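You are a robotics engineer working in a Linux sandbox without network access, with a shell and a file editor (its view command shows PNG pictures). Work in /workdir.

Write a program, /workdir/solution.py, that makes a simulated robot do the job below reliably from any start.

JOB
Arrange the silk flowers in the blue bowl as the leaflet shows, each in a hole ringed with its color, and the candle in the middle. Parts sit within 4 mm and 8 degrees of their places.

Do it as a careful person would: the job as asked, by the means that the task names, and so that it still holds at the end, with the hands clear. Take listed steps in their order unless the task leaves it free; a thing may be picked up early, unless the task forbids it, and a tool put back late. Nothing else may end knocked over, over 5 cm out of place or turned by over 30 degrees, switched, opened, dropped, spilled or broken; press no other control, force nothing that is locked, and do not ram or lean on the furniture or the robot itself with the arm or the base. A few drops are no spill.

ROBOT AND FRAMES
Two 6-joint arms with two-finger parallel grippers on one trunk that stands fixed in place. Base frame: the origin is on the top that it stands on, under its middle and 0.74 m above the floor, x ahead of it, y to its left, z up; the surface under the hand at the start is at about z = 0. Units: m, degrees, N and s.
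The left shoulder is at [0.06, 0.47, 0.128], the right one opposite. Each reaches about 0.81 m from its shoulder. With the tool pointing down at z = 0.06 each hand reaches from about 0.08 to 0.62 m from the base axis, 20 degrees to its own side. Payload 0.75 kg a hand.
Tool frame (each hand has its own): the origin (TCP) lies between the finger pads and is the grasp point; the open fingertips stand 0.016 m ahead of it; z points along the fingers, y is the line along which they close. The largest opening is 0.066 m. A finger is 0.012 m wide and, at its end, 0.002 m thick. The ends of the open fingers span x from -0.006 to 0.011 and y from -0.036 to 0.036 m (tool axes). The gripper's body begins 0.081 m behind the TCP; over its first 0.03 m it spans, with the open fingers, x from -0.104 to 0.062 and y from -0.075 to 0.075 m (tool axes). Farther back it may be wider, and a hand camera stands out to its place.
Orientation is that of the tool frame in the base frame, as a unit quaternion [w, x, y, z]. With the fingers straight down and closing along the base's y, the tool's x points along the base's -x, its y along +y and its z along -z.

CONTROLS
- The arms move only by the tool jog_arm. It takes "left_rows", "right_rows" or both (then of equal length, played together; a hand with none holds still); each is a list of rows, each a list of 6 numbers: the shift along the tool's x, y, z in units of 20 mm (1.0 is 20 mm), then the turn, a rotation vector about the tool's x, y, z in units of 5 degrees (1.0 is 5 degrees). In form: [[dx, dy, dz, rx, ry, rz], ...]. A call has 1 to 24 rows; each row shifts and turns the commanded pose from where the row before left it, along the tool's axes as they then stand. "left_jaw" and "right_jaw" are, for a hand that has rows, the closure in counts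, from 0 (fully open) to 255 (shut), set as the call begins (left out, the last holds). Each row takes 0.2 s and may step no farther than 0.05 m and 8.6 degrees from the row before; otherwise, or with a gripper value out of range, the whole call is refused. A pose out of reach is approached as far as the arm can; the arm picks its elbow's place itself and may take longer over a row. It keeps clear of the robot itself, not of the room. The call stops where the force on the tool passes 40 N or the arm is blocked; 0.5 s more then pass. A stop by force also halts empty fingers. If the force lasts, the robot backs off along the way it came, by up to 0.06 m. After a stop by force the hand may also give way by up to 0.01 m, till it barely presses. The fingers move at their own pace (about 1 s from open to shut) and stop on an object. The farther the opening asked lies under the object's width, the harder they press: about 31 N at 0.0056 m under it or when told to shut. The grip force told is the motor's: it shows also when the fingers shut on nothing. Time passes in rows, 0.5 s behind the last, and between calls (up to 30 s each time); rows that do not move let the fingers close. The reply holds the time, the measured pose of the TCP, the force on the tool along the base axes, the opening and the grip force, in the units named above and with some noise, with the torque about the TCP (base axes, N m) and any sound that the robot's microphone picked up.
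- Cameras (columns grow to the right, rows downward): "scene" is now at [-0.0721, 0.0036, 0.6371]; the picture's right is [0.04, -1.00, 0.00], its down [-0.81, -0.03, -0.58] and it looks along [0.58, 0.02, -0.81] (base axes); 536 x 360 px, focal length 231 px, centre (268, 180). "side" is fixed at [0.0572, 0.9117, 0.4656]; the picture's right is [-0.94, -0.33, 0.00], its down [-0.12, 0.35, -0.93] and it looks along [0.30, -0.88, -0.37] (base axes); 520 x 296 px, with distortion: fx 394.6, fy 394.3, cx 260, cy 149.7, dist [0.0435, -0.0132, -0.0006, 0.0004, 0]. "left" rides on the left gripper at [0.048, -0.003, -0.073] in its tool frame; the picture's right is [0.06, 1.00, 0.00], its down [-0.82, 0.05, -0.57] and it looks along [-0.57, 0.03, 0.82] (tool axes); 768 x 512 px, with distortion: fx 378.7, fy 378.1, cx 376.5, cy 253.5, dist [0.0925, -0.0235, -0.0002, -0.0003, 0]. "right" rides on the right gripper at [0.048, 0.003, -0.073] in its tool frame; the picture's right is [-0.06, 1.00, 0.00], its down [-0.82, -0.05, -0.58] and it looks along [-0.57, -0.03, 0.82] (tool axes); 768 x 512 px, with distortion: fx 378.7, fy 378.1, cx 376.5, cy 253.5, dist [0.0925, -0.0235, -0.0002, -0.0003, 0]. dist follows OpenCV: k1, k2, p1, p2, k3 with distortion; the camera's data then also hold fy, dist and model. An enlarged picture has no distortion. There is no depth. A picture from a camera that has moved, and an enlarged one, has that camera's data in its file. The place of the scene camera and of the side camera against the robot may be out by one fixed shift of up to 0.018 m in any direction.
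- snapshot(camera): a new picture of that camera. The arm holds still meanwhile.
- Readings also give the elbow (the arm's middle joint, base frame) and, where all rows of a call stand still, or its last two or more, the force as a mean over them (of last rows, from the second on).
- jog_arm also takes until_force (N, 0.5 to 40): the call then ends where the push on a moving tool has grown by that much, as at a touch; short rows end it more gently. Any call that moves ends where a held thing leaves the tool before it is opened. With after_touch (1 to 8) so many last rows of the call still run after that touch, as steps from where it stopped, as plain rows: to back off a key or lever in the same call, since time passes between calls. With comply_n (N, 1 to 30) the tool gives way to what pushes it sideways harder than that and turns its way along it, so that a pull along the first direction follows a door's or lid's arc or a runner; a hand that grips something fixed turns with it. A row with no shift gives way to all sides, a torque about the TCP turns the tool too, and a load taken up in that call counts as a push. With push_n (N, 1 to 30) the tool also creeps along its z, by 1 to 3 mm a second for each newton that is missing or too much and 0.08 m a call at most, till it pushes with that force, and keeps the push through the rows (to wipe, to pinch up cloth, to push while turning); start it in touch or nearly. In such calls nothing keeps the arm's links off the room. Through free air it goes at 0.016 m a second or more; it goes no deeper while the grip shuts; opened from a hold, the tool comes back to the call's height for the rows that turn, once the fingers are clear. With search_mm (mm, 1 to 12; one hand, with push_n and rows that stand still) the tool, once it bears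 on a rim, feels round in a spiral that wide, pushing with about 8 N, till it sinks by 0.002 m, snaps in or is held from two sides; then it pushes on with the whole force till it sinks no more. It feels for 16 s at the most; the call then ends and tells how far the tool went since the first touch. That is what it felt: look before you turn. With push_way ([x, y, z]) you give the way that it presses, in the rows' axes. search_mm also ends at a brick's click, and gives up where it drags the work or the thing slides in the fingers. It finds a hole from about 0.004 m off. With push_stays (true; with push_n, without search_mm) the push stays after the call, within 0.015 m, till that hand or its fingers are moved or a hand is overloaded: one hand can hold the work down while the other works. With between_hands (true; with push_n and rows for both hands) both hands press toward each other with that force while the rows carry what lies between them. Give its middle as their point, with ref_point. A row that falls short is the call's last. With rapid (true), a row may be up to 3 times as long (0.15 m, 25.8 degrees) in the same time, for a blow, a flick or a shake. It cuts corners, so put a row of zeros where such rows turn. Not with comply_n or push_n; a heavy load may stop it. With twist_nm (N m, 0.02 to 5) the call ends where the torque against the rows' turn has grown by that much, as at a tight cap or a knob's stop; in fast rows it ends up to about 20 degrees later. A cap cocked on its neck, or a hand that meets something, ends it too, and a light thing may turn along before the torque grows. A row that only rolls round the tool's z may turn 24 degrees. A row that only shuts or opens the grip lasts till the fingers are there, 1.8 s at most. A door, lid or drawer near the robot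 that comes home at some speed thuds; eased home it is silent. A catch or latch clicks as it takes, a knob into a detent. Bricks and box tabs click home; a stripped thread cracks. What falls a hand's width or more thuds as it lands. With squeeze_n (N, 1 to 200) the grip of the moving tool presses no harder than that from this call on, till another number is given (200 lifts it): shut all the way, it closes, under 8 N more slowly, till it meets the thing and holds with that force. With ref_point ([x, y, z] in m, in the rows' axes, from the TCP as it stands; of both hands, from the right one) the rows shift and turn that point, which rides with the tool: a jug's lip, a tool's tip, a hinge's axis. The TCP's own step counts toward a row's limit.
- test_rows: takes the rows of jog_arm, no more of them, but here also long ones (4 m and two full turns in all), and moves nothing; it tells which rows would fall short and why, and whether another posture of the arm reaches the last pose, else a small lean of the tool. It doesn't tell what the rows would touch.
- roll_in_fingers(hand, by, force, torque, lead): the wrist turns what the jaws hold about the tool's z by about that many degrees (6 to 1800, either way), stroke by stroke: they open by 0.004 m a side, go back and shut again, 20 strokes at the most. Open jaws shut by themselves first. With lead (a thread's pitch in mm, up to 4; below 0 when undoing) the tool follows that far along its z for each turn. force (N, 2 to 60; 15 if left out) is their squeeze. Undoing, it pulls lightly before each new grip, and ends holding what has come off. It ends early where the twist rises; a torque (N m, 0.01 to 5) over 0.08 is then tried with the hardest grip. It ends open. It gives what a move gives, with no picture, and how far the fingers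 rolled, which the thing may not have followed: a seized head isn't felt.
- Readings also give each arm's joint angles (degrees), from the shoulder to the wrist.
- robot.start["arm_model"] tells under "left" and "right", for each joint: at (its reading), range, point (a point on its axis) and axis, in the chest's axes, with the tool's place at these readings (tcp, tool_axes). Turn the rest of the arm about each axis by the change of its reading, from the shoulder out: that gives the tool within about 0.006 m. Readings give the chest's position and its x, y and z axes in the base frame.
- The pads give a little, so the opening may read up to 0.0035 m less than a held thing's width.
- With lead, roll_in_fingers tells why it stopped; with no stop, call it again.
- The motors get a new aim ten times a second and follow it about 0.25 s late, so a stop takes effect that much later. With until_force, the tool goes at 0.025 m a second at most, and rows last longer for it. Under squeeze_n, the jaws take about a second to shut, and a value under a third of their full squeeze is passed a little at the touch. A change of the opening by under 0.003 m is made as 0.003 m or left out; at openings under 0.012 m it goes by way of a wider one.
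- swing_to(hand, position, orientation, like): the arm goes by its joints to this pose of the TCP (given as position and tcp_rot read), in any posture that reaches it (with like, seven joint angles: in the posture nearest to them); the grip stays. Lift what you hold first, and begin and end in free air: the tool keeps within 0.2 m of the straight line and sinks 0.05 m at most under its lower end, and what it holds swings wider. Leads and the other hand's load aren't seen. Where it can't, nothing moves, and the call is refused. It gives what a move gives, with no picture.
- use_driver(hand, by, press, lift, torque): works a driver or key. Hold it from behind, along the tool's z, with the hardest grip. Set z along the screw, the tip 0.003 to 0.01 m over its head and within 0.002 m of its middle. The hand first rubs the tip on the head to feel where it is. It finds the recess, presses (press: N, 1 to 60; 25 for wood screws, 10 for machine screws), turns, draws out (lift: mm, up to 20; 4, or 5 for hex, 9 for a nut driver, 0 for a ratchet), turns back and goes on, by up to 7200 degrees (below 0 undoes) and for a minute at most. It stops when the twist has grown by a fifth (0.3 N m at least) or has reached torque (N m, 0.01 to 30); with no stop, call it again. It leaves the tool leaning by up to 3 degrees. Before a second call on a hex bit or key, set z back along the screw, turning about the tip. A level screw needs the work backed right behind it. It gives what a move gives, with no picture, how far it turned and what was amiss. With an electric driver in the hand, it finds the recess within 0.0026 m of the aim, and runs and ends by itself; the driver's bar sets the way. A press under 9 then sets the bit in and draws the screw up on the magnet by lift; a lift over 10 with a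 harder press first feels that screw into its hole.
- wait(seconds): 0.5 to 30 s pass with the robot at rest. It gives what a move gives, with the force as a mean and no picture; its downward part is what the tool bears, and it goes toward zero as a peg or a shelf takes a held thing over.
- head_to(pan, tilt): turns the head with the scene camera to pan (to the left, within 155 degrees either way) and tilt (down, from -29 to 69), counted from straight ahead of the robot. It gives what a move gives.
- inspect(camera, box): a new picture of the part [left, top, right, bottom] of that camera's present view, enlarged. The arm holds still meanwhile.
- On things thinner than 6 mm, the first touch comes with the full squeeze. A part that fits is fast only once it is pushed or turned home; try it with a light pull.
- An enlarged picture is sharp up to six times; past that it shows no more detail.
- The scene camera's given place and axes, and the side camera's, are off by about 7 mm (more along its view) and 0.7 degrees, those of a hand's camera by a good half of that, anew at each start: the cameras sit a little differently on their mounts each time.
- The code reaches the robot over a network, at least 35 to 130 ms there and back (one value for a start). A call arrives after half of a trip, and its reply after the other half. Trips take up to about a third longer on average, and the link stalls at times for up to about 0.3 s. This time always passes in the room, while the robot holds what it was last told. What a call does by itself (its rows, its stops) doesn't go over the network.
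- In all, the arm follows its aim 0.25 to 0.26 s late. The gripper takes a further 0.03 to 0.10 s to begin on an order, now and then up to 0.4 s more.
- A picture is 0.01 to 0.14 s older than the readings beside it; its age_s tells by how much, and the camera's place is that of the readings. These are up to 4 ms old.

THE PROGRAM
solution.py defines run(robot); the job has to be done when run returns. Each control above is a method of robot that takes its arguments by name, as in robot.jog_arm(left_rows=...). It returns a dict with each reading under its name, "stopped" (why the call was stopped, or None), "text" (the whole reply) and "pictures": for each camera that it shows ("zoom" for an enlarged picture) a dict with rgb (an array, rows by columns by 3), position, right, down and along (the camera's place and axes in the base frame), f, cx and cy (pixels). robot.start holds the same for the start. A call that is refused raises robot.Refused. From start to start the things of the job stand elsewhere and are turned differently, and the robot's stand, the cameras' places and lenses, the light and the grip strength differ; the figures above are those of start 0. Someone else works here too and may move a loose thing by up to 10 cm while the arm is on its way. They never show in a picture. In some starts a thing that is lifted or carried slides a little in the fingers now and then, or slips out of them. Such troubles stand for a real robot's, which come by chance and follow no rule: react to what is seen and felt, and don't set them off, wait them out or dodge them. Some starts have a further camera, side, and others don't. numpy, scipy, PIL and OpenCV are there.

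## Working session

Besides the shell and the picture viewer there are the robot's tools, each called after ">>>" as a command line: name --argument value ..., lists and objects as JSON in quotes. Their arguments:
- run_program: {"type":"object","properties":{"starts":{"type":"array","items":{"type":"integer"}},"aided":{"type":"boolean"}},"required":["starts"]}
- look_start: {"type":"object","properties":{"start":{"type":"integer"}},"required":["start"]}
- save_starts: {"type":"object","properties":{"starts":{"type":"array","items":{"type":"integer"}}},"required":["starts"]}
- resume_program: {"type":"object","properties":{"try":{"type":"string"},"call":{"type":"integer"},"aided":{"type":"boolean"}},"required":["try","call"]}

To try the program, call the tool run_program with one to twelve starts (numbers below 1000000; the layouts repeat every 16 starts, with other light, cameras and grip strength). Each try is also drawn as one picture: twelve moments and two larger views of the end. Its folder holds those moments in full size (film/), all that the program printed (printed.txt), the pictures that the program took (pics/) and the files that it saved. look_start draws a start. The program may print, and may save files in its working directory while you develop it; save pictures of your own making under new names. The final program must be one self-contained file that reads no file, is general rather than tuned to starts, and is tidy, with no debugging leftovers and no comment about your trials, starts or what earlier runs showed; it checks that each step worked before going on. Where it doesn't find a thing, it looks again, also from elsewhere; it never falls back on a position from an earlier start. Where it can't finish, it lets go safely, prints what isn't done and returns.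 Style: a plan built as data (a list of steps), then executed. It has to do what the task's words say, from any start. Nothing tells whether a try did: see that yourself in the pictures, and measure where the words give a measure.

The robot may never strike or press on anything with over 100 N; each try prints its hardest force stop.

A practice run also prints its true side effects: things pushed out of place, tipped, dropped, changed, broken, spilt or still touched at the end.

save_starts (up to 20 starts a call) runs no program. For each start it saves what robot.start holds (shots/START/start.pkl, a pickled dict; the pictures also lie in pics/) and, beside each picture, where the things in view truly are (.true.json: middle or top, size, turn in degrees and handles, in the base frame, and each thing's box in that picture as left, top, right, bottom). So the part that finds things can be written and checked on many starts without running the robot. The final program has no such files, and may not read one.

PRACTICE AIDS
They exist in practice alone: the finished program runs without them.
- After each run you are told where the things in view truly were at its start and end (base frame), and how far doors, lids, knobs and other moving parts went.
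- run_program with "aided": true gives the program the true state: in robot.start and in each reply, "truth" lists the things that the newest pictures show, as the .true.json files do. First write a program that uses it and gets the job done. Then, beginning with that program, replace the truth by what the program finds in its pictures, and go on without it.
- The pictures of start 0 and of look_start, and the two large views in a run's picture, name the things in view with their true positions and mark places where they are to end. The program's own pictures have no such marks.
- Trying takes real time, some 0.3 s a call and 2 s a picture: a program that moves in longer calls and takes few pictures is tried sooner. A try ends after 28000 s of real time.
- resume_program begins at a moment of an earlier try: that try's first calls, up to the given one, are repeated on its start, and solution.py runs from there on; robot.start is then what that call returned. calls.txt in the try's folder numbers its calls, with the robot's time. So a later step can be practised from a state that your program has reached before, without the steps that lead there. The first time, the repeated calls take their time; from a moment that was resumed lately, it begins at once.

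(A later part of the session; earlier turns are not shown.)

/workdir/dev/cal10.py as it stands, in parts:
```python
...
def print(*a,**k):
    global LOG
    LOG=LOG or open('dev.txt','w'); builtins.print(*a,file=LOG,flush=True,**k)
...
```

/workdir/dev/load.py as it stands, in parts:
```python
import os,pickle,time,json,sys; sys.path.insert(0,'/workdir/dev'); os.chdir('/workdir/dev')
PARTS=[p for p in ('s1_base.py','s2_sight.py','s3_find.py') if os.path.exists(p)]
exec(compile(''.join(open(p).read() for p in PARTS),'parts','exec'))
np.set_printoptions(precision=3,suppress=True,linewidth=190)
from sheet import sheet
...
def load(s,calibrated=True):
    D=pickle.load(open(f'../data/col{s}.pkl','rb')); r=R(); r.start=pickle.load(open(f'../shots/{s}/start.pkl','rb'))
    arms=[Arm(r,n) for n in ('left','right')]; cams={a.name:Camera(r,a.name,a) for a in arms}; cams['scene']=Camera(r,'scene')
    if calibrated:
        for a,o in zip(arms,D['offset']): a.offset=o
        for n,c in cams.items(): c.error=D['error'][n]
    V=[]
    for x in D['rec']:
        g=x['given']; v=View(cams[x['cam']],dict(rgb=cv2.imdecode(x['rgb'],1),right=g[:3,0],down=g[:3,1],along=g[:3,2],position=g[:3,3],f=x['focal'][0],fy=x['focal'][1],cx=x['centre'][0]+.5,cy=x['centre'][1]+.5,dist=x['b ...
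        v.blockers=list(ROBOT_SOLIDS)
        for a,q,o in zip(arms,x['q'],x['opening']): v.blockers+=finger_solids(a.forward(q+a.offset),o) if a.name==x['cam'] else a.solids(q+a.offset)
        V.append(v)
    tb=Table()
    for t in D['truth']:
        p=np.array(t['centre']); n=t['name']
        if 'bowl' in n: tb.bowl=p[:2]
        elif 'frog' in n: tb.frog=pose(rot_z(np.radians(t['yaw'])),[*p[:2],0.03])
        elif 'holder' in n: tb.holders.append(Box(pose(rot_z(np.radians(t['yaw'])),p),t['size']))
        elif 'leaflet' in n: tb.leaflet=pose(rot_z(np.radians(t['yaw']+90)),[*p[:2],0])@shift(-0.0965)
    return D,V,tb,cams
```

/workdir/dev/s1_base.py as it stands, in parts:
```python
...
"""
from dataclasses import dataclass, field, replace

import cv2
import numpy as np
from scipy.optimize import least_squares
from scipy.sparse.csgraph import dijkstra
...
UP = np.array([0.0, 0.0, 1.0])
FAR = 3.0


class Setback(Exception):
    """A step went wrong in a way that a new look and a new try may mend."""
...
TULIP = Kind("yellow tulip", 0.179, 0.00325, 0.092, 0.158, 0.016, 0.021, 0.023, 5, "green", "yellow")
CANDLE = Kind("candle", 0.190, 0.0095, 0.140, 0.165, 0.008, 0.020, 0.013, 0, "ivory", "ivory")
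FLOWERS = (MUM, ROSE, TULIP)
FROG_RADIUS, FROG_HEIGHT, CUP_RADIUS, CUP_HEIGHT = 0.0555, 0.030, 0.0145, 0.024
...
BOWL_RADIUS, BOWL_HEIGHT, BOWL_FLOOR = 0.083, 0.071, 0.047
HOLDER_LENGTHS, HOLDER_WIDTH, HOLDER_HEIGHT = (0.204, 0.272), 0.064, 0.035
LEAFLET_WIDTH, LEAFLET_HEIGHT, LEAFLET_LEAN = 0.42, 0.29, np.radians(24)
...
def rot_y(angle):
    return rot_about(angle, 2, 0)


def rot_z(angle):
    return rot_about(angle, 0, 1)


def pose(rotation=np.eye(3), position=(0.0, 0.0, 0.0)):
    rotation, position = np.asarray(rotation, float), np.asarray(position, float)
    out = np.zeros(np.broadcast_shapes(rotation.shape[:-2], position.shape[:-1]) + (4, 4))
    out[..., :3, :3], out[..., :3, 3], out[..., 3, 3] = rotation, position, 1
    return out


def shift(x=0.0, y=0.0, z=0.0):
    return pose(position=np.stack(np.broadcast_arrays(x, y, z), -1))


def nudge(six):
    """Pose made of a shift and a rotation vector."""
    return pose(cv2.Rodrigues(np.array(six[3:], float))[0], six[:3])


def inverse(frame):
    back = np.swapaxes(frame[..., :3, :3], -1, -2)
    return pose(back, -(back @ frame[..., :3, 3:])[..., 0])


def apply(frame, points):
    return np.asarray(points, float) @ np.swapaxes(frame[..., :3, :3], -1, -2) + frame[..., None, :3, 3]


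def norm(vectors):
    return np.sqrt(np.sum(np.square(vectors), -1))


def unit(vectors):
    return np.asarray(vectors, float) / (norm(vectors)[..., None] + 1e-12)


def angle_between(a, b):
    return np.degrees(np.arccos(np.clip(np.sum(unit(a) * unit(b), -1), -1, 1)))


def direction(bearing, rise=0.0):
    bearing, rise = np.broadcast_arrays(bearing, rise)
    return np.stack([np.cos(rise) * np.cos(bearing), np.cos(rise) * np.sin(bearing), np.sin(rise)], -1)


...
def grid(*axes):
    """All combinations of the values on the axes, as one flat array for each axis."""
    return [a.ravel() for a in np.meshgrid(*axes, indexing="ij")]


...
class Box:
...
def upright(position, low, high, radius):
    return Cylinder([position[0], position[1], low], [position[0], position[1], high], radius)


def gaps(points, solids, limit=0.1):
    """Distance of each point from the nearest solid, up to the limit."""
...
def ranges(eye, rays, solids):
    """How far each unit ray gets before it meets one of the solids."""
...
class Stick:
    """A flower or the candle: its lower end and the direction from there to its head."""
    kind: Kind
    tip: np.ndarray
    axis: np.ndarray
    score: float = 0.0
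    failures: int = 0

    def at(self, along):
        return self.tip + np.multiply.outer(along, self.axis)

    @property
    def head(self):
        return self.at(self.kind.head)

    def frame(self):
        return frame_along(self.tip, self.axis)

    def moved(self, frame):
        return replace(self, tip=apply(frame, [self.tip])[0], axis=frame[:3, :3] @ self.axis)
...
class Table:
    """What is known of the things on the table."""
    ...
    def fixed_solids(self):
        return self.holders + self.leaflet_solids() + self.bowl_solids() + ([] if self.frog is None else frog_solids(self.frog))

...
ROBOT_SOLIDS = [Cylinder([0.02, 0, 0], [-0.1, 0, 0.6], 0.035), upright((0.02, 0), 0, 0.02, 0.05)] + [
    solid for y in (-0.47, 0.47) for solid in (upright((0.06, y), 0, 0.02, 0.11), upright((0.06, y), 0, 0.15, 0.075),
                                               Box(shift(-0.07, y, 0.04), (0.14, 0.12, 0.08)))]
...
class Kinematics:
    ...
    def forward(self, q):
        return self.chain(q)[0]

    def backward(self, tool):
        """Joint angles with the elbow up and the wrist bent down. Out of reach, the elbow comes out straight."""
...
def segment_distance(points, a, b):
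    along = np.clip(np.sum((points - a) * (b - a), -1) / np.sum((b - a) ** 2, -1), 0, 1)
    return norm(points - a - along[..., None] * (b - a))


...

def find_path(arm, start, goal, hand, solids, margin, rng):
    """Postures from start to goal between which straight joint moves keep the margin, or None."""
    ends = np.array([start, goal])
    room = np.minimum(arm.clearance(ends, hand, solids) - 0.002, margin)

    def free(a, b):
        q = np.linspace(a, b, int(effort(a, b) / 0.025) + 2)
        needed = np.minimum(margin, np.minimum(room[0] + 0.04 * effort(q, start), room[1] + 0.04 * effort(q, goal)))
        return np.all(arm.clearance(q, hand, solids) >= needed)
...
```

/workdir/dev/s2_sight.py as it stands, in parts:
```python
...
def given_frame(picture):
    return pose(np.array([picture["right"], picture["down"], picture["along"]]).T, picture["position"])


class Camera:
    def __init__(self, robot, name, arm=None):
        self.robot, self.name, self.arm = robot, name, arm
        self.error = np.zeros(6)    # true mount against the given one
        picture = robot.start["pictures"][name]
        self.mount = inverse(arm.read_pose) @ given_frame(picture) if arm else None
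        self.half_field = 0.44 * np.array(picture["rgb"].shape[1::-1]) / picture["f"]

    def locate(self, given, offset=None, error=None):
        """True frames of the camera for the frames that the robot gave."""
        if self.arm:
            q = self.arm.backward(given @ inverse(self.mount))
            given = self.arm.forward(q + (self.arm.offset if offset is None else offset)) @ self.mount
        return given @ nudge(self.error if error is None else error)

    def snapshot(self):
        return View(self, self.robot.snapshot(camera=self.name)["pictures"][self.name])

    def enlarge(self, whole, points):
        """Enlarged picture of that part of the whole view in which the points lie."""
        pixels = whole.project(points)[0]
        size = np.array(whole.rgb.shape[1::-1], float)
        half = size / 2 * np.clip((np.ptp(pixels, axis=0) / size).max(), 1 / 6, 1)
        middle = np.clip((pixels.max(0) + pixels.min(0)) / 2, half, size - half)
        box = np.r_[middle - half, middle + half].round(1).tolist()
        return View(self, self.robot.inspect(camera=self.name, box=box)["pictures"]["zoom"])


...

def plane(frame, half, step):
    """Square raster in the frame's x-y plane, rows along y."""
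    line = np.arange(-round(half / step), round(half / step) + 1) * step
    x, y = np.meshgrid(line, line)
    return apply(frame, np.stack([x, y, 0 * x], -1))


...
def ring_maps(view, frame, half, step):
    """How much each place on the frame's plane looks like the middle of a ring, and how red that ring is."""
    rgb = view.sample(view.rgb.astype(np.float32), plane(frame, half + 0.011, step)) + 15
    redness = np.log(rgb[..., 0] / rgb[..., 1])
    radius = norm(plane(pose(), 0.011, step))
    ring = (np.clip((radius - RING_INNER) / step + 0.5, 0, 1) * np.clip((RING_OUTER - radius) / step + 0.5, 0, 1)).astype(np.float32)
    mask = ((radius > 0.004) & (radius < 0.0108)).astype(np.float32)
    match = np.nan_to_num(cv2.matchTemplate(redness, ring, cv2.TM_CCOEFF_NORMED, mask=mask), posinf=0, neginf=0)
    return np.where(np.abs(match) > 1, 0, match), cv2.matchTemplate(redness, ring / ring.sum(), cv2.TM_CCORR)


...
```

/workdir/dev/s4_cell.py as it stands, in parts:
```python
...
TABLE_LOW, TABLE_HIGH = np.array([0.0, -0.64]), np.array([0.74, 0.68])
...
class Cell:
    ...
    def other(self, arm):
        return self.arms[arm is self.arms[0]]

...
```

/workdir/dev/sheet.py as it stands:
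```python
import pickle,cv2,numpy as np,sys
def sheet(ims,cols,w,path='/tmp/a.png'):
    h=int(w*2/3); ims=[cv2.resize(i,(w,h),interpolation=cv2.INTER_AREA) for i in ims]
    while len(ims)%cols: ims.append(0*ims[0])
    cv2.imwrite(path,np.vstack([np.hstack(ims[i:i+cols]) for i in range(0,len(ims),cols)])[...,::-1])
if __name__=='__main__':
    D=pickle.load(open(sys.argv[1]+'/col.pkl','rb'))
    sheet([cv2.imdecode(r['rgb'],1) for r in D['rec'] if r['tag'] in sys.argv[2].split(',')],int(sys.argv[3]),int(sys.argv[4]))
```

View /tmp/a.png

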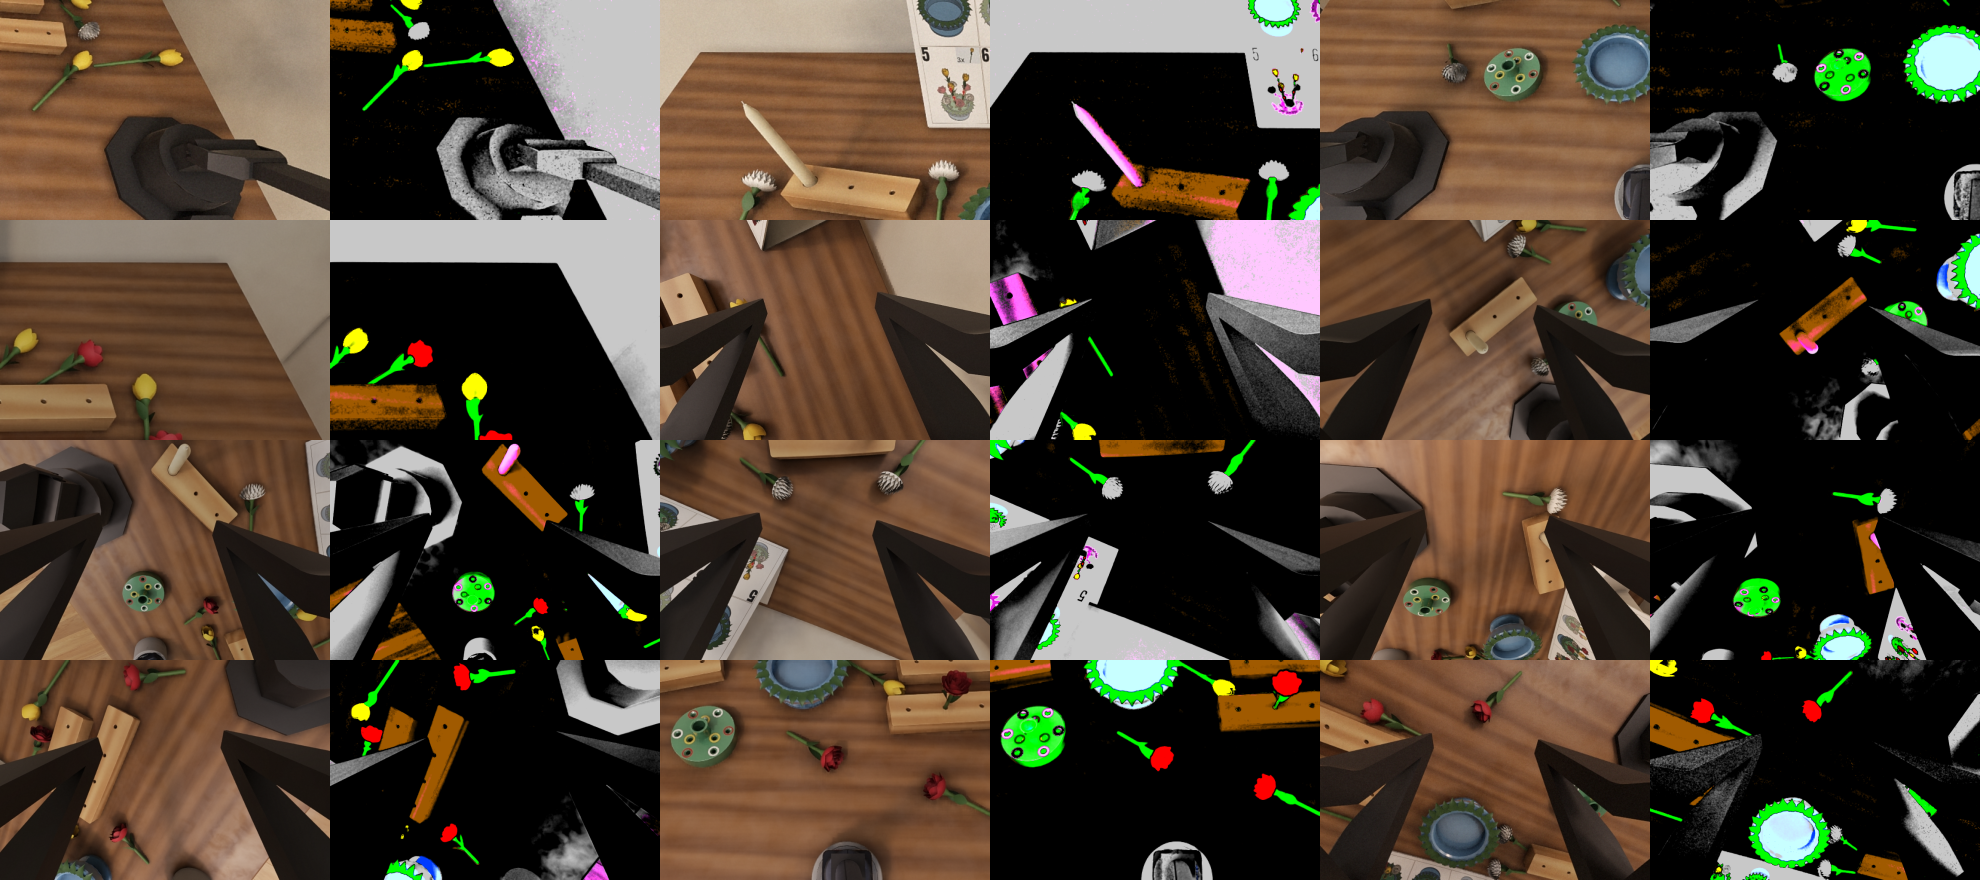

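```bash
cd /workdir/dev; python3 - <<'E'
s=open('s2_sight.py').read()
a=s.index('class Camera:'); b=s.index('def plane(')
s=s[:a]+'''def tones(rgb):
    """Red over green, green over blue and brightness, all as logarithms."""
    red, green, blue = np.moveaxis(np.log(cv2.GaussianBlur(rgb.astype(np.float32), (0, 0), 0.7) + 6), -1, 0)
    return np.stack([red - green, green - blue, (red + green + blue) / 3], -1)


def table_tone(rgb):
    tone = tones(rgb)
    return np.median(tone[np.all((tone > (0.22, 0.2, 3.7)) & (tone < (0.65, 0.6, 5.2)), -1)], 0)


def ramp(values, none, full):
    return np.clip((values - none) / (full - none), 0, 1)


# Each colour is the least of its conditions on the tones, which are counted from those of the table's wood.
COLOURS = {
    "green": lambda a, b, light: (ramp(a, -0.22, -0.48), ramp(b - a, 0.2, 0.5)),
    "red": lambda a, b, light: (ramp(a - b, 0.45, 0.8),),
    "yellow": lambda a, b, light: (ramp(b, 0.28, 0.42), ramp(a, -0.42, -0.3), ramp(light, -0.9, -0.5)),
    "white": lambda a, b, light: (ramp(abs(a + b + 0.68), 0.38, 0.18), ramp(abs(b - a), 0.2, 0.1), ramp(light, -0.9, -0.5)),
    "ivory": lambda a, b, light: (ramp(abs(a + 0.3), 0.18, 0.1), ramp(b, 0.15, 0.05), ramp(light, 0.0, 0.3)),
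    "pine": lambda a, b, light: (ramp(b - a, 0.05, 0.11), ramp(light, -0.1, 0.25), ramp(a, -0.3, -0.24), ramp(b, 0.3, 0.2)),
    "blue": lambda a, b, light: (ramp(a + b, -0.85, -1.05),),
}


class Camera:
    def __init__(self, robot, name, arm=None):
        self.robot, self.name, self.arm = robot, name, arm
        self.error = np.zeros(6)    # true mount against the given one
        picture = robot.start["pictures"][name]
        self.mount = inverse(arm.read_pose) @ given_frame(picture) if arm else None
        self.half_field = 0.44 * np.array(picture["rgb"].shape[1::-1]) / picture["f"]
        self.table_tone = table_tone(picture["rgb"])

    def locate(self, given, offset=None, error=None):
        """True frames of the camera for the frames that the robot gave."""
        if self.arm:
            q = self.arm.backward(given @ inverse(self.mount))
            given = self.arm.forward(q + (self.arm.offset if offset is None else offset)) @ self.mount
        return given @ nudge(self.error if error is None else error)

    def snapshot(self, blockers):
        return View(self, self.robot.snapshot(camera=self.name)["pictures"][self.name], blockers)

    def enlarge(self, whole, points, blockers):
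        """Enlarged picture of that part of the whole view in which the points lie."""
        pixels = whole.project(points)[0]
        half = whole.size / 2 * np.clip((np.ptp(pixels, axis=0) / whole.size).max(), 1 / 6, 1)
        middle = np.clip((pixels.max(0) + pixels.min(0)) / 2, half, whole.size - half)
        box = np.r_[middle - half, middle + half].round(1).tolist()
        return View(self, self.robot.inspect(camera=self.name, box=box)["pictures"]["zoom"], blockers)


class View:
    """A picture, the place that it was taken from and the solids that block parts of it."""

    def __init__(self, camera, picture, blockers):
        self.camera, self.rgb, self.given, self.blockers = camera, picture["rgb"], given_frame(picture), blockers
        self.size = np.array(self.rgb.shape[1::-1])
        self.focal = np.array([picture["f"], picture.get("fy", picture["f"])])
        self.centre = np.array([picture["cx"], picture["cy"]]) - 0.5
        self.bend = picture.get("dist", (0.0, 0.0))[:2]
        self.frame = camera.locate(self.given)
        self.maps = {}

    @property
    def eye(self):
        return self.frame[:3, 3]

    def stretch(self, flat):
        square = flat[..., :1] ** 2 + flat[..., 1:] ** 2
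        return 1 + square * (self.bend[0] + square * self.bend[1])

    def project(self, points):
        """Pixels and depths of the points."""
        local = (points - self.eye) @ self.frame[:3, :3]
        flat = np.clip(local[..., :2] / np.maximum(local[..., 2:], 1e-4), -1.5, 1.5)
        return flat * self.stretch(flat) * self.focal + self.centre, local[..., 2]

    def sample(self, image, points):
        """Values of the image at the points, zero outside it, and the depths of the points."""
        pixels, depths = self.project(points)
        rows = np.resize(pixels.astype(np.float32), (depths.size // 1024 + 1, 1024, 2))
        values = cv2.remap(image, rows, None, cv2.INTER_LINEAR).reshape((-1,) + image.shape[2:])
        return values[:depths.size].reshape(depths.shape + image.shape[2:]), depths

    @cached_property
    def tones(self):
        return np.moveaxis(tones(self.rgb) - self.camera.table_tone, -1, 0)

    @cached_property
    def free_depth(self):
        """How deep the camera sees at each pixel."""
        columns, rows = np.meshgrid(*[np.arange(1.5, n, 4) for n in self.size])
        bent = (np.stack([columns, rows], -1) - self.centre) / self.focal
        flat = bent / self.stretch(bent / self.stretch(bent))
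        rays = unit(np.dstack([flat, np.ones(rows.shape)]))
        depth = ranges(self.eye, rays @ self.frame[:3, :3].T, self.blockers) * rays[..., 2]
        return cv2.resize(depth.astype(np.float32), self.size, interpolation=cv2.INTER_NEAREST)

    def colour(self, name, points, spot=0.0):
        """How much of the colour each point shows, and whether it is in sight.

        With a spot size, how much more of the colour there is round the point than further off.
        """
        if (name, spot) not in self.maps:
            image = np.min(COLOURS[name](*self.tones), 0)
            if spot:
                blur = spot * self.focal[0] * 0.85 / self.eye[2]
                image = cv2.GaussianBlur(image, (0, 0), blur) - cv2.blur(image, (int(9 * blur) | 1,) * 2)
            self.maps[name, spot] = np.dstack([image, self.free_depth])
        values, depths = self.sample(self.maps[name, spot], points)
        return values[..., 0], (depths > 0.02) & (depths < values[..., 1] + 0.004)


'''+s[b:]
s=s.replace("plane(frame, half + 0.011, step)) + 15","plane(frame, half + 0.011, step))[0] + 15")
open('s2_sight.py','w').write(s)
s=open('s1_base.py').read()
s=s.replace("from dataclasses import dataclass, field, replace\n","from dataclasses import dataclass, field, replace\nfrom functools import cached_property\n").replace("from scipy.optimize","from scipy.ndimage import maximum_filter\nfrom scipy.optimize")
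s=s.replace("FAR = 3.0\n","FAR = 3.0\nTABLE_LOW, TABLE_HIGH = np.array([-0.04, -0.66]), np.array([0.76, 0.68])\nRNG = np.random.default_rng(0)\n")
s=s.replace("margin, rng):","margin):").replace("rng.","RNG.")
open('s1_base.py','w').write(s)
s=open('load.py').read()
s=s.replace("dist=x['bend'])); v.tag","dist=x['bend']),[]); v.tag")
open('load.py','w').write(s)
E
cat > s3_find.py <<'E'


# ---------------------------------------------------------------- finding things in the pictures

def contrast(view, colour, inside, outside):
    """Evidence for an outline, and the most that it could be in this view.

    Each inside point should show the colour; the points that go with it on the outside should not.
    """
    values, seen = view.colour(colour, np.concatenate([inside[..., None, :], outside], -2))
    seen = seen.all(-1)
    return np.sum(seen * (values[..., 0] - 0.35) * (1 - values[..., 1:].max(-1)), -1), 0.65 * seen.sum(-1)


def climb(score, spread, rounds=12, count=140):
    """The small change, of about that spread, with the best score (cross-entropy search)."""
    best, scatter = np.zeros(len(spread)), np.diag(spread)
    for _ in range(rounds):
        trials = best + RNG.normal(size=(count, len(spread))) @ scatter.T
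        trials[0] = best
        elite = trials[np.argsort(score(trials))[-count // 8:]]
        scatter = np.linalg.cholesky(0.7 * (elite - best).T @ (elite - best) / len(elite) + 0.2 * scatter @ scatter.T)
        best = elite.mean(0)
    return best


@dataclass
class Outline:
    """Edge of a thing that stands on the table: points on it, and the ways out of the thing from there."""
    colour: str
    edge: np.ndarray
    outward: np.ndarray
    solid_below: bool = True

    def evidence(self, views, frames, margin):
        inside, outside = (apply(frames, self.edge + self.outward * m) for m in (-margin, margin))
        outside = np.stack([outside, outside * (1, 1, 0)], -2) if self.solid_below else outside[..., None, :]
        return np.sum([contrast(view, self.colour, inside, outside) for view in views], 0)

    def refine(self, views, frame):
        """The frame that fits best near the given one, and how well it fits (0 to 1)."""
        def frames(x):
            return frame @ pose(rot_z(x[..., 2]), x * (1, 1, 0))

        frame = frames(climb(lambda x: sum(self.evidence(views, frames(x), m)[0] for m in (0.003, 0.007)), (0.006, 0.006, 0.05), 8))
        score, most = self.evidence(views, frame, 0.007)
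        return frame, score / max(most, 0.4 * len(self.edge))

    def search(self, view, turns, taken=()):
        """The best fit on the whole table, away from the solids that are taken."""
        x, y = grid(*[np.arange(low, high, 0.008) for low, high in zip(TABLE_LOW, TABLE_HIGH)])
        places = np.stack([x, y, 0 * x], -1)
        middles = places + UP * self.edge[:, 2].min()
        places = places[(view.colour(self.colour, middles + 0.005 * UP)[0] > 0.3) & (gaps(middles, taken) > 0.015)]
        if not len(places):
            return pose(), 0.0
        frames = pose(rot_z(np.radians(turns))[:, None], places).reshape(-1, 4, 4)
        scores = np.concatenate([self.evidence([view], part, 0.011)[0] for part in np.array_split(frames, len(turns))])
        return self.refine([view], frames[scores.argmax()])


def round_outline(colour, radius, height, solid_below):
    outward = direction(np.arange(24) * np.pi / 12)
    return Outline(colour, outward * radius + UP * height, outward, solid_below)


def holder_outline(length):
    sides = [((x * length, y * HOLDER_WIDTH / 2), (0, y)) for x in np.linspace(-0.45, 0.45, round(length / 0.02)) for y in (-1, 1)]
    ends = [((x * length / 2, y), (x, 0)) for y in np.linspace(-0.018, 0.018, 5) for x in (-1, 1)]
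    return Outline("pine", *[np.c_[part, np.full(len(part), z)] for part, z in zip(zip(*sides + ends), (HOLDER_HEIGHT, 0))])


def leaflet_outline():
    lower = [((0, y * LEAFLET_WIDTH, 0), (0, 0, -1)) for y in np.linspace(-0.47, 0.47, 20)]
    sides = [((0, y * LEAFLET_WIDTH / 2, z), (0, y, 0)) for z in np.linspace(0.01, 0.08, 5) for y in (-1, 1)]
    return Outline("white", *[np.array(part) @ rot_y(LEAFLET_LEAN).T for part in zip(*lower + sides)], False)


BOWL_OUTLINE = round_outline("blue", 0.063, BOWL_HEIGHT, False)
FROG_OUTLINE = round_outline("green", FROG_RADIUS, FROG_HEIGHT, True)
HOLDER_OUTLINES = {length: holder_outline(length) for length in HOLDER_LENGTHS}
LEAFLET_OUTLINE = leaflet_outline()
RECESS_RADIUS, RECESS_EDGE = 0.056, 0.066    # where the dark wall of the bowl's recess meets its light chamfer


def find_holders(view, taken):
    holders = []
    while True:
        fits = [(*outline.search(view, np.arange(0, 180, 7.5), taken + holders), length) for length, outline in HOLDER_OUTLINES.items()]
        frame, fit, length = max(fits, key=lambda f: f[1] * f[2] ** 0.3)
        if fit < 0.45:
            return holders
        holders.append(Box(frame @ shift(z=HOLDER_HEIGHT / 2), (length, HOLDER_WIDTH, HOLDER_HEIGHT)))


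def fit_recess(views, bowl):
    """Middle of the edge of the bowl's recess, and how clearly the edge shows (0 to 1)."""
    outward, middle = direction(np.arange(60) * np.pi / 30), np.r_[bowl, RECESS_EDGE]

    def score(x, margin):
        points = (middle + x)[..., None, None, :] + outward[:, None] * (RECESS_RADIUS + np.array([[-margin], [margin]]))
        steps = []
        for view in views:
            blue, seen = view.colour("blue", points + 0.008 * UP * 0)
            light = view.sample(view.tones[2], points)[0]
            steps.append(np.clip(light[..., 1] - light[..., 0], -0.1, 0.2) / 0.2 * seen.all(-1))
        return np.mean(steps, (0, -1))

    rough = np.stack(grid(*[np.arange(-0.014, 0.015, 0.002)] * 2, (-0.006, -0.003, 0, 0.003, 0.006)), -1)
    middle = middle + rough[score(rough, 0.0017).argmax()]
    middle = middle + climb(lambda x: score(x, 0.0007) + score(x, 0.0014), (0.001, 0.001, 0.002))
    return middle, score(np.zeros(3), 0.0014)


def stick_evidence(views, kind, tips, axes):
    """Evidence for parts of that kind at those places: [stem, ends, head] by [found, most]."""
    stem_s = np.repeat(np.linspace(0.005, kind.bare, 12), 2)[:, None]
    stem_radius = np.interp(stem_s, (0, kind.length), (kind.stem_radius, min(kind.stem_radius, kind.head_radius)))
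    side, margin = np.tile([[-1], [1]], (12, 1)), np.tile([[0.0013], [0.0013], [0.003], [0.003]], (6, 1))
    end_across = np.linspace(-0.4, 0.4, 6)[:, None] * kind.stem_radius
    round_x, round_y = direction(np.arange(16) * np.pi / 8).T[:2, :, None]
    tips, axes, total = tips[..., None, :], axes[..., None, :], 0
    for view in views:
        sight = unit(tips + axes * kind.head / 2 - view.eye)
        across = unit(np.cross(axes, sight))
        along = np.cross(sight, across)
        sine = np.sum(axes * along, -1, keepdims=True)
        cosine = np.sqrt(np.maximum(1 - sine ** 2, 0))
        stem = [tips + axes * stem_s + across * side * (stem_radius + m) for m in (-margin, margin)]
        end = [tips + across * end_across - along * (0.8 * kind.stem_radius * cosine + m) for m in (-margin[:6], margin[:6])]
        if kind is CANDLE:
            head = [tips + axes * (kind.length + m) + across * round_x * 0.001 for m in (-0.008, 0.004)]
        else:
            rim = across * round_x * kind.head_radius + along * round_y * np.hypot(kind.head_half * sine, kind.head_radius * cosine)
            head = [tips + axes * kind.head + rim * scale for scale in (0.7, 1.3)]
        total = total + np.array([contrast(view, colour, inside, outside[..., None, :]) for colour, (inside, outside) in
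                                  ((kind.stem_colour, stem), (kind.stem_colour, end), (kind.head_colour, head))])
    return total


def resting_score(kind, tips, axes):
    """Favours a part that lies on the table over one that is propped up, and bars one that goes through it."""
    low_end, high_end = tips[..., 2] - kind.stem_radius, tips[..., 2] + axes[..., 2] * kind.head - kind.head_radius
    sunk = np.maximum(-0.004 - np.minimum(low_end, high_end), 0)
    return 2 * np.exp(-0.5 * (low_end / 0.005) ** 2) + 2 * np.exp(-0.5 * (high_end / 0.005) ** 2) - 2000 * sunk


def refine_stick(views, stick, prior=resting_score, spread=0.004):
    """The part as it fits the views best, near where it is thought to be."""
    kind, frame = stick.kind, stick.frame()

    def place(x):
        tips = stick.tip + x[..., :3] @ frame[:3, :3].T
        return tips, unit(stick.head + x[..., [3, 4, 2]] @ frame[:3, :3].T - tips)

    def score(x):
        return stick_evidence(views, kind, *place(x))[:, 0].sum(0) + prior(kind, *place(x))

    best = climb(score, np.full(5, spread))
    found, most = stick_evidence(views, kind, *place(best)).T
    return Stick(kind, *place(best), score(best), found / np.maximum(most, (8, 2, 5)))


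def views_of(views, points, share=0.3):
    return [view for view in views if view.colour("green", np.asarray(points))[1].mean() >= share]


def stem_directions(views, kind, head):
    """The likeliest places for a part whose head (for the candle: any piece) is at that point."""
    bearing, rise, at = grid(np.radians(np.arange(0, 360, 4)), np.radians(np.r_[kind.lying_slope, np.arange(-86, 91, 8)]),
                             np.linspace(0.01, 0.18, 12) if kind is CANDLE else [kind.head])
    axes = direction(bearing, rise)
    tips = head - axes * at[:, None]
    keep = (tips[:, 2] > -0.008) & (tips[:, 2] + axes[:, 2] * kind.head > -0.004)
    tips, axes = tips[keep], axes[keep]
    points = tips[:, None] + axes[:, None] * np.linspace(0.004, kind.length if kind is CANDLE else kind.head - 0.03, 10)[:, None]
    scores = 0.5 * resting_score(kind, tips + 0.004 * UP * 0, axes).clip(0)
    for view in views:
        values, seen = view.colour(kind.stem_colour, points, 0.003)
        scores = scores + np.sum(seen * (np.minimum(values, 0.4) - 0.12), -1)
    out = []
    for _ in range(2):
        best = scores.argmax()
        if not out or scores[best] > 0.6 * out[0].score:
            out.append(Stick(kind, tips[best], axes[best], scores[best]))
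        scores[angle_between(axes, axes[best]) < 25] = -np.inf
    return out


def find_sticks(views, kind, solids, count, low=TABLE_LOW, high=TABLE_HIGH):
    """Up to so many parts of that kind between the corners low and high, the surest first."""
    levels = np.r_[kind.head_radius, np.arange(0.034, 0.19, 0.012)]
    points = np.stack(np.meshgrid(*[np.arange(a, b, 0.007) for a, b in zip(low, high)], levels, indexing="ij"), -1)
    votes = np.zeros(points.shape[:-1]) + 0.1 * (levels == levels[0])
    for view in views:
        values, seen = view.colour(kind.head_colour, points, 0.4 * kind.head_radius)
        votes += seen * (values - 0.2)
    peaks = (votes == maximum_filter(votes, (5, 5, 5))) & (votes > 0.2)
    heads = points[peaks][np.argsort(-votes[peaks])]
    found = []
    for head in heads[gaps(heads, solids) > 0.003][:count + 4]:
        if all(segment_distance(head, stick.at(kind.head / 2 - 0.08 * (kind is CANDLE)), stick.head) > 0.02 for stick in found):
            near = views_of(views, head + 0.02 * np.vstack([np.eye(3), -np.eye(3)]))
            stick = max((refine_stick(near, guess) for guess in stem_directions(near, kind, head)), key=lambda s: s.score)
            if stick.plausible:
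                found.append(stick)
    kept = []
    for stick in sorted(found, key=lambda s: -s.score):
        if all(norm(stick.head - other.head) > 0.025 and norm(stick.tip - other.tip) > 0.008 for other in kept):
            kept.append(stick)
    return kept[:count]
E
python3 - <<'E'
s=open('/workdir/dev/s1_base.py').read()
s=s.replace('''    score: float = 0.0
    failures: int = 0
''','''    score: float = 0.0
    fit: np.ndarray = None    # how well its stem, its lower end and its head fit the pictures (0 to 1)

    @property
    def plausible(self):
        return self.fit[0] > 0.2 and self.fit[2] > 0.2
''')
s=s.replace('0.190, 0.0095, 0.140, 0.165,','0.190, 0.0095, 0.165, 0.165,')
open('/workdir/dev/s1_base.py','w').write(s)
E
cat > /tmp/t.py <<'E'
exec(open('/workdir/dev/load.py').read())
for s in range(16):
    D,V,tb,c=load(s); t0=time.time(); v=V[0]
    f,q=BOWL_OUTLINE.search(v,[0]); line=f"{s} bowl {(f[:2,3]-tb.bowl)*1000} {q:.2f}"; T=Table(bowl=f[:2,3])
    m,q=fit_recess([x for x in V if x.tag=='bowl'],f[:2,3]); line+=f" rec {(m-np.r_[tb.bowl,RECESS_EDGE])*1000} {q:.2f}"
    f,q=FROG_OUTLINE.search(v,[0],[upright(T.bowl,0,0.1,0.1)]); line+=f" frog {(f[:2,3]-tb.frog[:2,3])*1000} {q:.2f}"
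    f,q=LEAFLET_OUTLINE.search(v,np.arange(-40,41,4),ROBOT_SOLIDS); T.leaflet=f
    if tb.leaflet is not None: e=inverse(tb.leaflet)@f; line+=f" leaf {e[:2,3]*1000} {np.degrees(e[1,0]):.1f} {q:.2f}"
    H=find_holders(v,T.fixed_solids()); line+=f' H{len(H)}'
    for h in tb.holders:
        k=min(H,key=lambda k:norm(k.middle-h.middle)); e=inverse(h.frame)@k.frame; line+=f" [{e[0,3]*1000:.0f} {e[1,3]*1000:.0f} {np.degrees(e[1,0]):.0f} {'ok' if abs(k.half[0]-h.half[0])<.003 else 'LEN'}]"
    print(line,round(time.time()-t0,1))
E
sed -i 's/precision=3/precision=1/' load.py; python3 /tmp/t.py
```

```text
0 bowl [9.1 3.1] 0.79 rec [9.4 5.6 5.6] 1.00 frog [ -8.7 -11.5] 0.48 leaf [7.2 2.1] 0.5 0.94 H3 [-0 8 -0 ok] [0 7 -1 ok] [-5 0 -2 ok] 2.2Traceback (most recent call last):
  File "/tmp/t.py", line 11, in <module>
    k=min(H,key=lambda k:norm(k.middle-h.middle)); e=inverse(h.frame)@k.frame; line+=f" [{e[0,3]*1000:.0f} {e[1,3]*1000:.0f} {np.degrees(e[1,0]):.0f} {'ok' if abs(k.half[0]-h.half[0])<.003 else 'LEN'}]"
ValueError: min() iterable argument is empty
```

```bash
cd /workdir/dev; cat > /tmp/t.py <<'E'
exec(open('/workdir/dev/load.py').read())
np.set_printoptions(precision=2)
for s in range(16):
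    D,V,tb,c=load(s); v=V[0]; T=np.dstack(v.tones); line=f"{s} {c['scene'].table_tone}"
    for h in tb.holders[:2]:
        P=apply(h.frame,np.stack(grid(np.linspace(-.09,.09,20),np.linspace(-.02,.02,5),[0.0175]),-1)); x=v.sample(T,P)[0]; x=np.c_[x,x[:,1]-x[:,0]]
        line+=f" | {np.median(x,0)} ±{x.std(0)[2:]}"
    P=np.stack(grid(np.linspace(.05,.7,50),np.linspace(-.35,.35,50),[0]),-1); x=v.sample(T,P[gaps(P,tb.fixed_solids())>0.06])[0]; x=x[abs(x[:,0])<0.15]; x=np.c_[x,x[:,1]-x[:,0]]
    print(line,'table95',np.percentile(x,95,0)[2:])
E
python3 /tmp/t.py
```

```text
0 [0.34 0.37 4.54] | [-0.11  0.03  0.36  0.14] ±[0.08 0.01] | [-0.09  0.03  0.31  0.13] ±[0.07 0.01] table95 [0.13 0.05]
1 [0.38 0.36 4.69] | [-0.1   0.03  0.36  0.13] ±[0.08 0.01] | [-0.08  0.03  0.29  0.12] ±[0.07 0.01] table95 [0.08 0.04]
2 [0.39 0.4  4.66] | [-0.11  0.02  0.32  0.14] ±[0.07 0.02] | [-0.09  0.04  0.28  0.13] ±[0.07 0.02] table95 [0.13 0.09]
3 [0.4  0.41 4.48] | [-0.09  0.03  0.31  0.13] ±[0.08 0.02] | [-0.08  0.04  0.27  0.12] ±[0.07 0.02] table95 [0.06 0.08]
4 [0.37 0.38 4.48] | [-0.11  0.    0.4   0.13] ±[0.11 0.02] | [-0.09  0.02  0.36  0.13] ±[0.08 0.02] table95 [0.16 0.04]
5 [0.37 0.39 4.55] | [-0.08  0.03  0.29  0.12] ±[0.08 0.02] | [-0.09  0.02  0.32  0.12] ±[0.12 0.02] table95 [0.06 0.03]
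6 [0.35 0.39 4.53] | [-0.13  0.02  0.39  0.14] ±[0.08 0.01] | [-0.11  0.01  0.37  0.13] ±[0.07 0.02] table95 [0.16 0.04]
7 [0.35 0.38 4.64] | [-0.09  0.03  0.34  0.12] ±[0.07 0.02] | [-0.1   0.01  0.32  0.11] ±[0.12 0.02] table95 [0.05 0.06]
8 [0.35 0.38 4.42] | [-0.12  0.02  0.4   0.13] ±[0.07 0.01] | [-0.09  0.03  0.35  0.12] ±[0.07 0.01] table95 [0.13 0.13]
9 [0.38 0.41 4.46] | [-0.14 -0.01  0.41  0.13] ±[0.1  0.02] | [-0.11  0.01  0.35  0.13] ±[0.1  0.02] table95 [0.14 0.04]
10 [0.41 0.43 4.41] | [-0.07  0.01  0.26  0.11] ±[0.27 0.41] | [-0.09  0.03  0.28  0.12] ±[0.08 0.02] table95 [0.13 0.05]
11 [0.34 0.36 4.44] | [-0.1   0.02  0.32  0.13] ±[0.06 0.01] | [-0.12  0.01  0.37  0.13] ±[0.07 0.01] table95 [0.12 0.04]
12 [0.37 0.39 4.44] | [-0.07  0.03  0.29  0.11] ±[0.07 0.01] | [-0.1   0.02  0.38  0.12] ±[0.09 0.01] table95 [0.12 0.04]
13 [0.38 0.38 4.51] | [-0.09  0.03  0.3   0.12] ±[0.25 0.05] | [-0.07  0.04  0.27  0.12] ±[0.07 0.01] table95 [0.1  0.04]
14 [0.4  0.43 4.39] | [-0.1   0.02  0.38  0.13] ±[0.1  0.02] | [-0.1   0.03  0.37  0.13] ±[0.11 0.02] table95 [0.1  0.06]
15 [0.37 0.4  4.43] | [-0.12  0.    0.38  0.12] ±[0.12 0.02] | [-0.08  0.04  0.34  0.12] ±[0.09 0.01] table95 [0.07 0.1 ]
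```

```bash
cd /workdir/dev; cat > /tmp/t.py <<'E'
exec(open('/workdir/dev/load.py').read())
np.set_printoptions(precision=3)
ims=[]
for s in (1,0):
    D,V,tb,c=load(s); v=V[0]
    for L,o in HOLDER_OUTLINES.items():
        f,q=o.search(v,np.arange(0,180,7.5),[]); print(L,f[:2,3],q,[o.evidence([v],shift(z=-0.0175)@h.frame,0.007).round(1) for h in tb.holders])
    for col in ('pine','green'):
        v.colour(col,np.zeros((1,3))); m=v.maps[col,0.]; im=np.uint8(np.dstack([m[...,0]*255,m[...,0]*255,(m[...,1]<2)*120]))
        for h in tb.holders:
            o=HOLDER_OUTLINES[round(h.half[0]*2,3)]
            for u in v.project(apply(shift(z=-0.0175)@h.frame,o.edge))[0]: im[int(u[1]+.5),int(u[0]+.5)]=(255,0,0)
        ims.append(im[60:300,90:450])
sheet(ims,2,720)
E
python3 /tmp/t.py
```

```text
0.204 [0.424 0.372] 0.41717850244962246 [array([0., 0.]), array([ 2.3, 11. ]), array([ 4.3, 15. ])]
0.272 [0.424 0.337] 0.2435780745286208 [array([0., 0.]), array([-1.7, 14.3]), array([-2.3, 18.8])]
0.204 [ 0.427 -0.13 ] 0.5358169262225811 [array([ 2.5, 19.5]), array([ 6.9, 19.5]), array([ 7.1, 19.5])]
0.272 [ 0.318 -0.13 ] 0.4799337039592295 [array([ 8.6, 24.7]), array([-3.3, 24.7]), array([ 0.4, 24.7])]
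```

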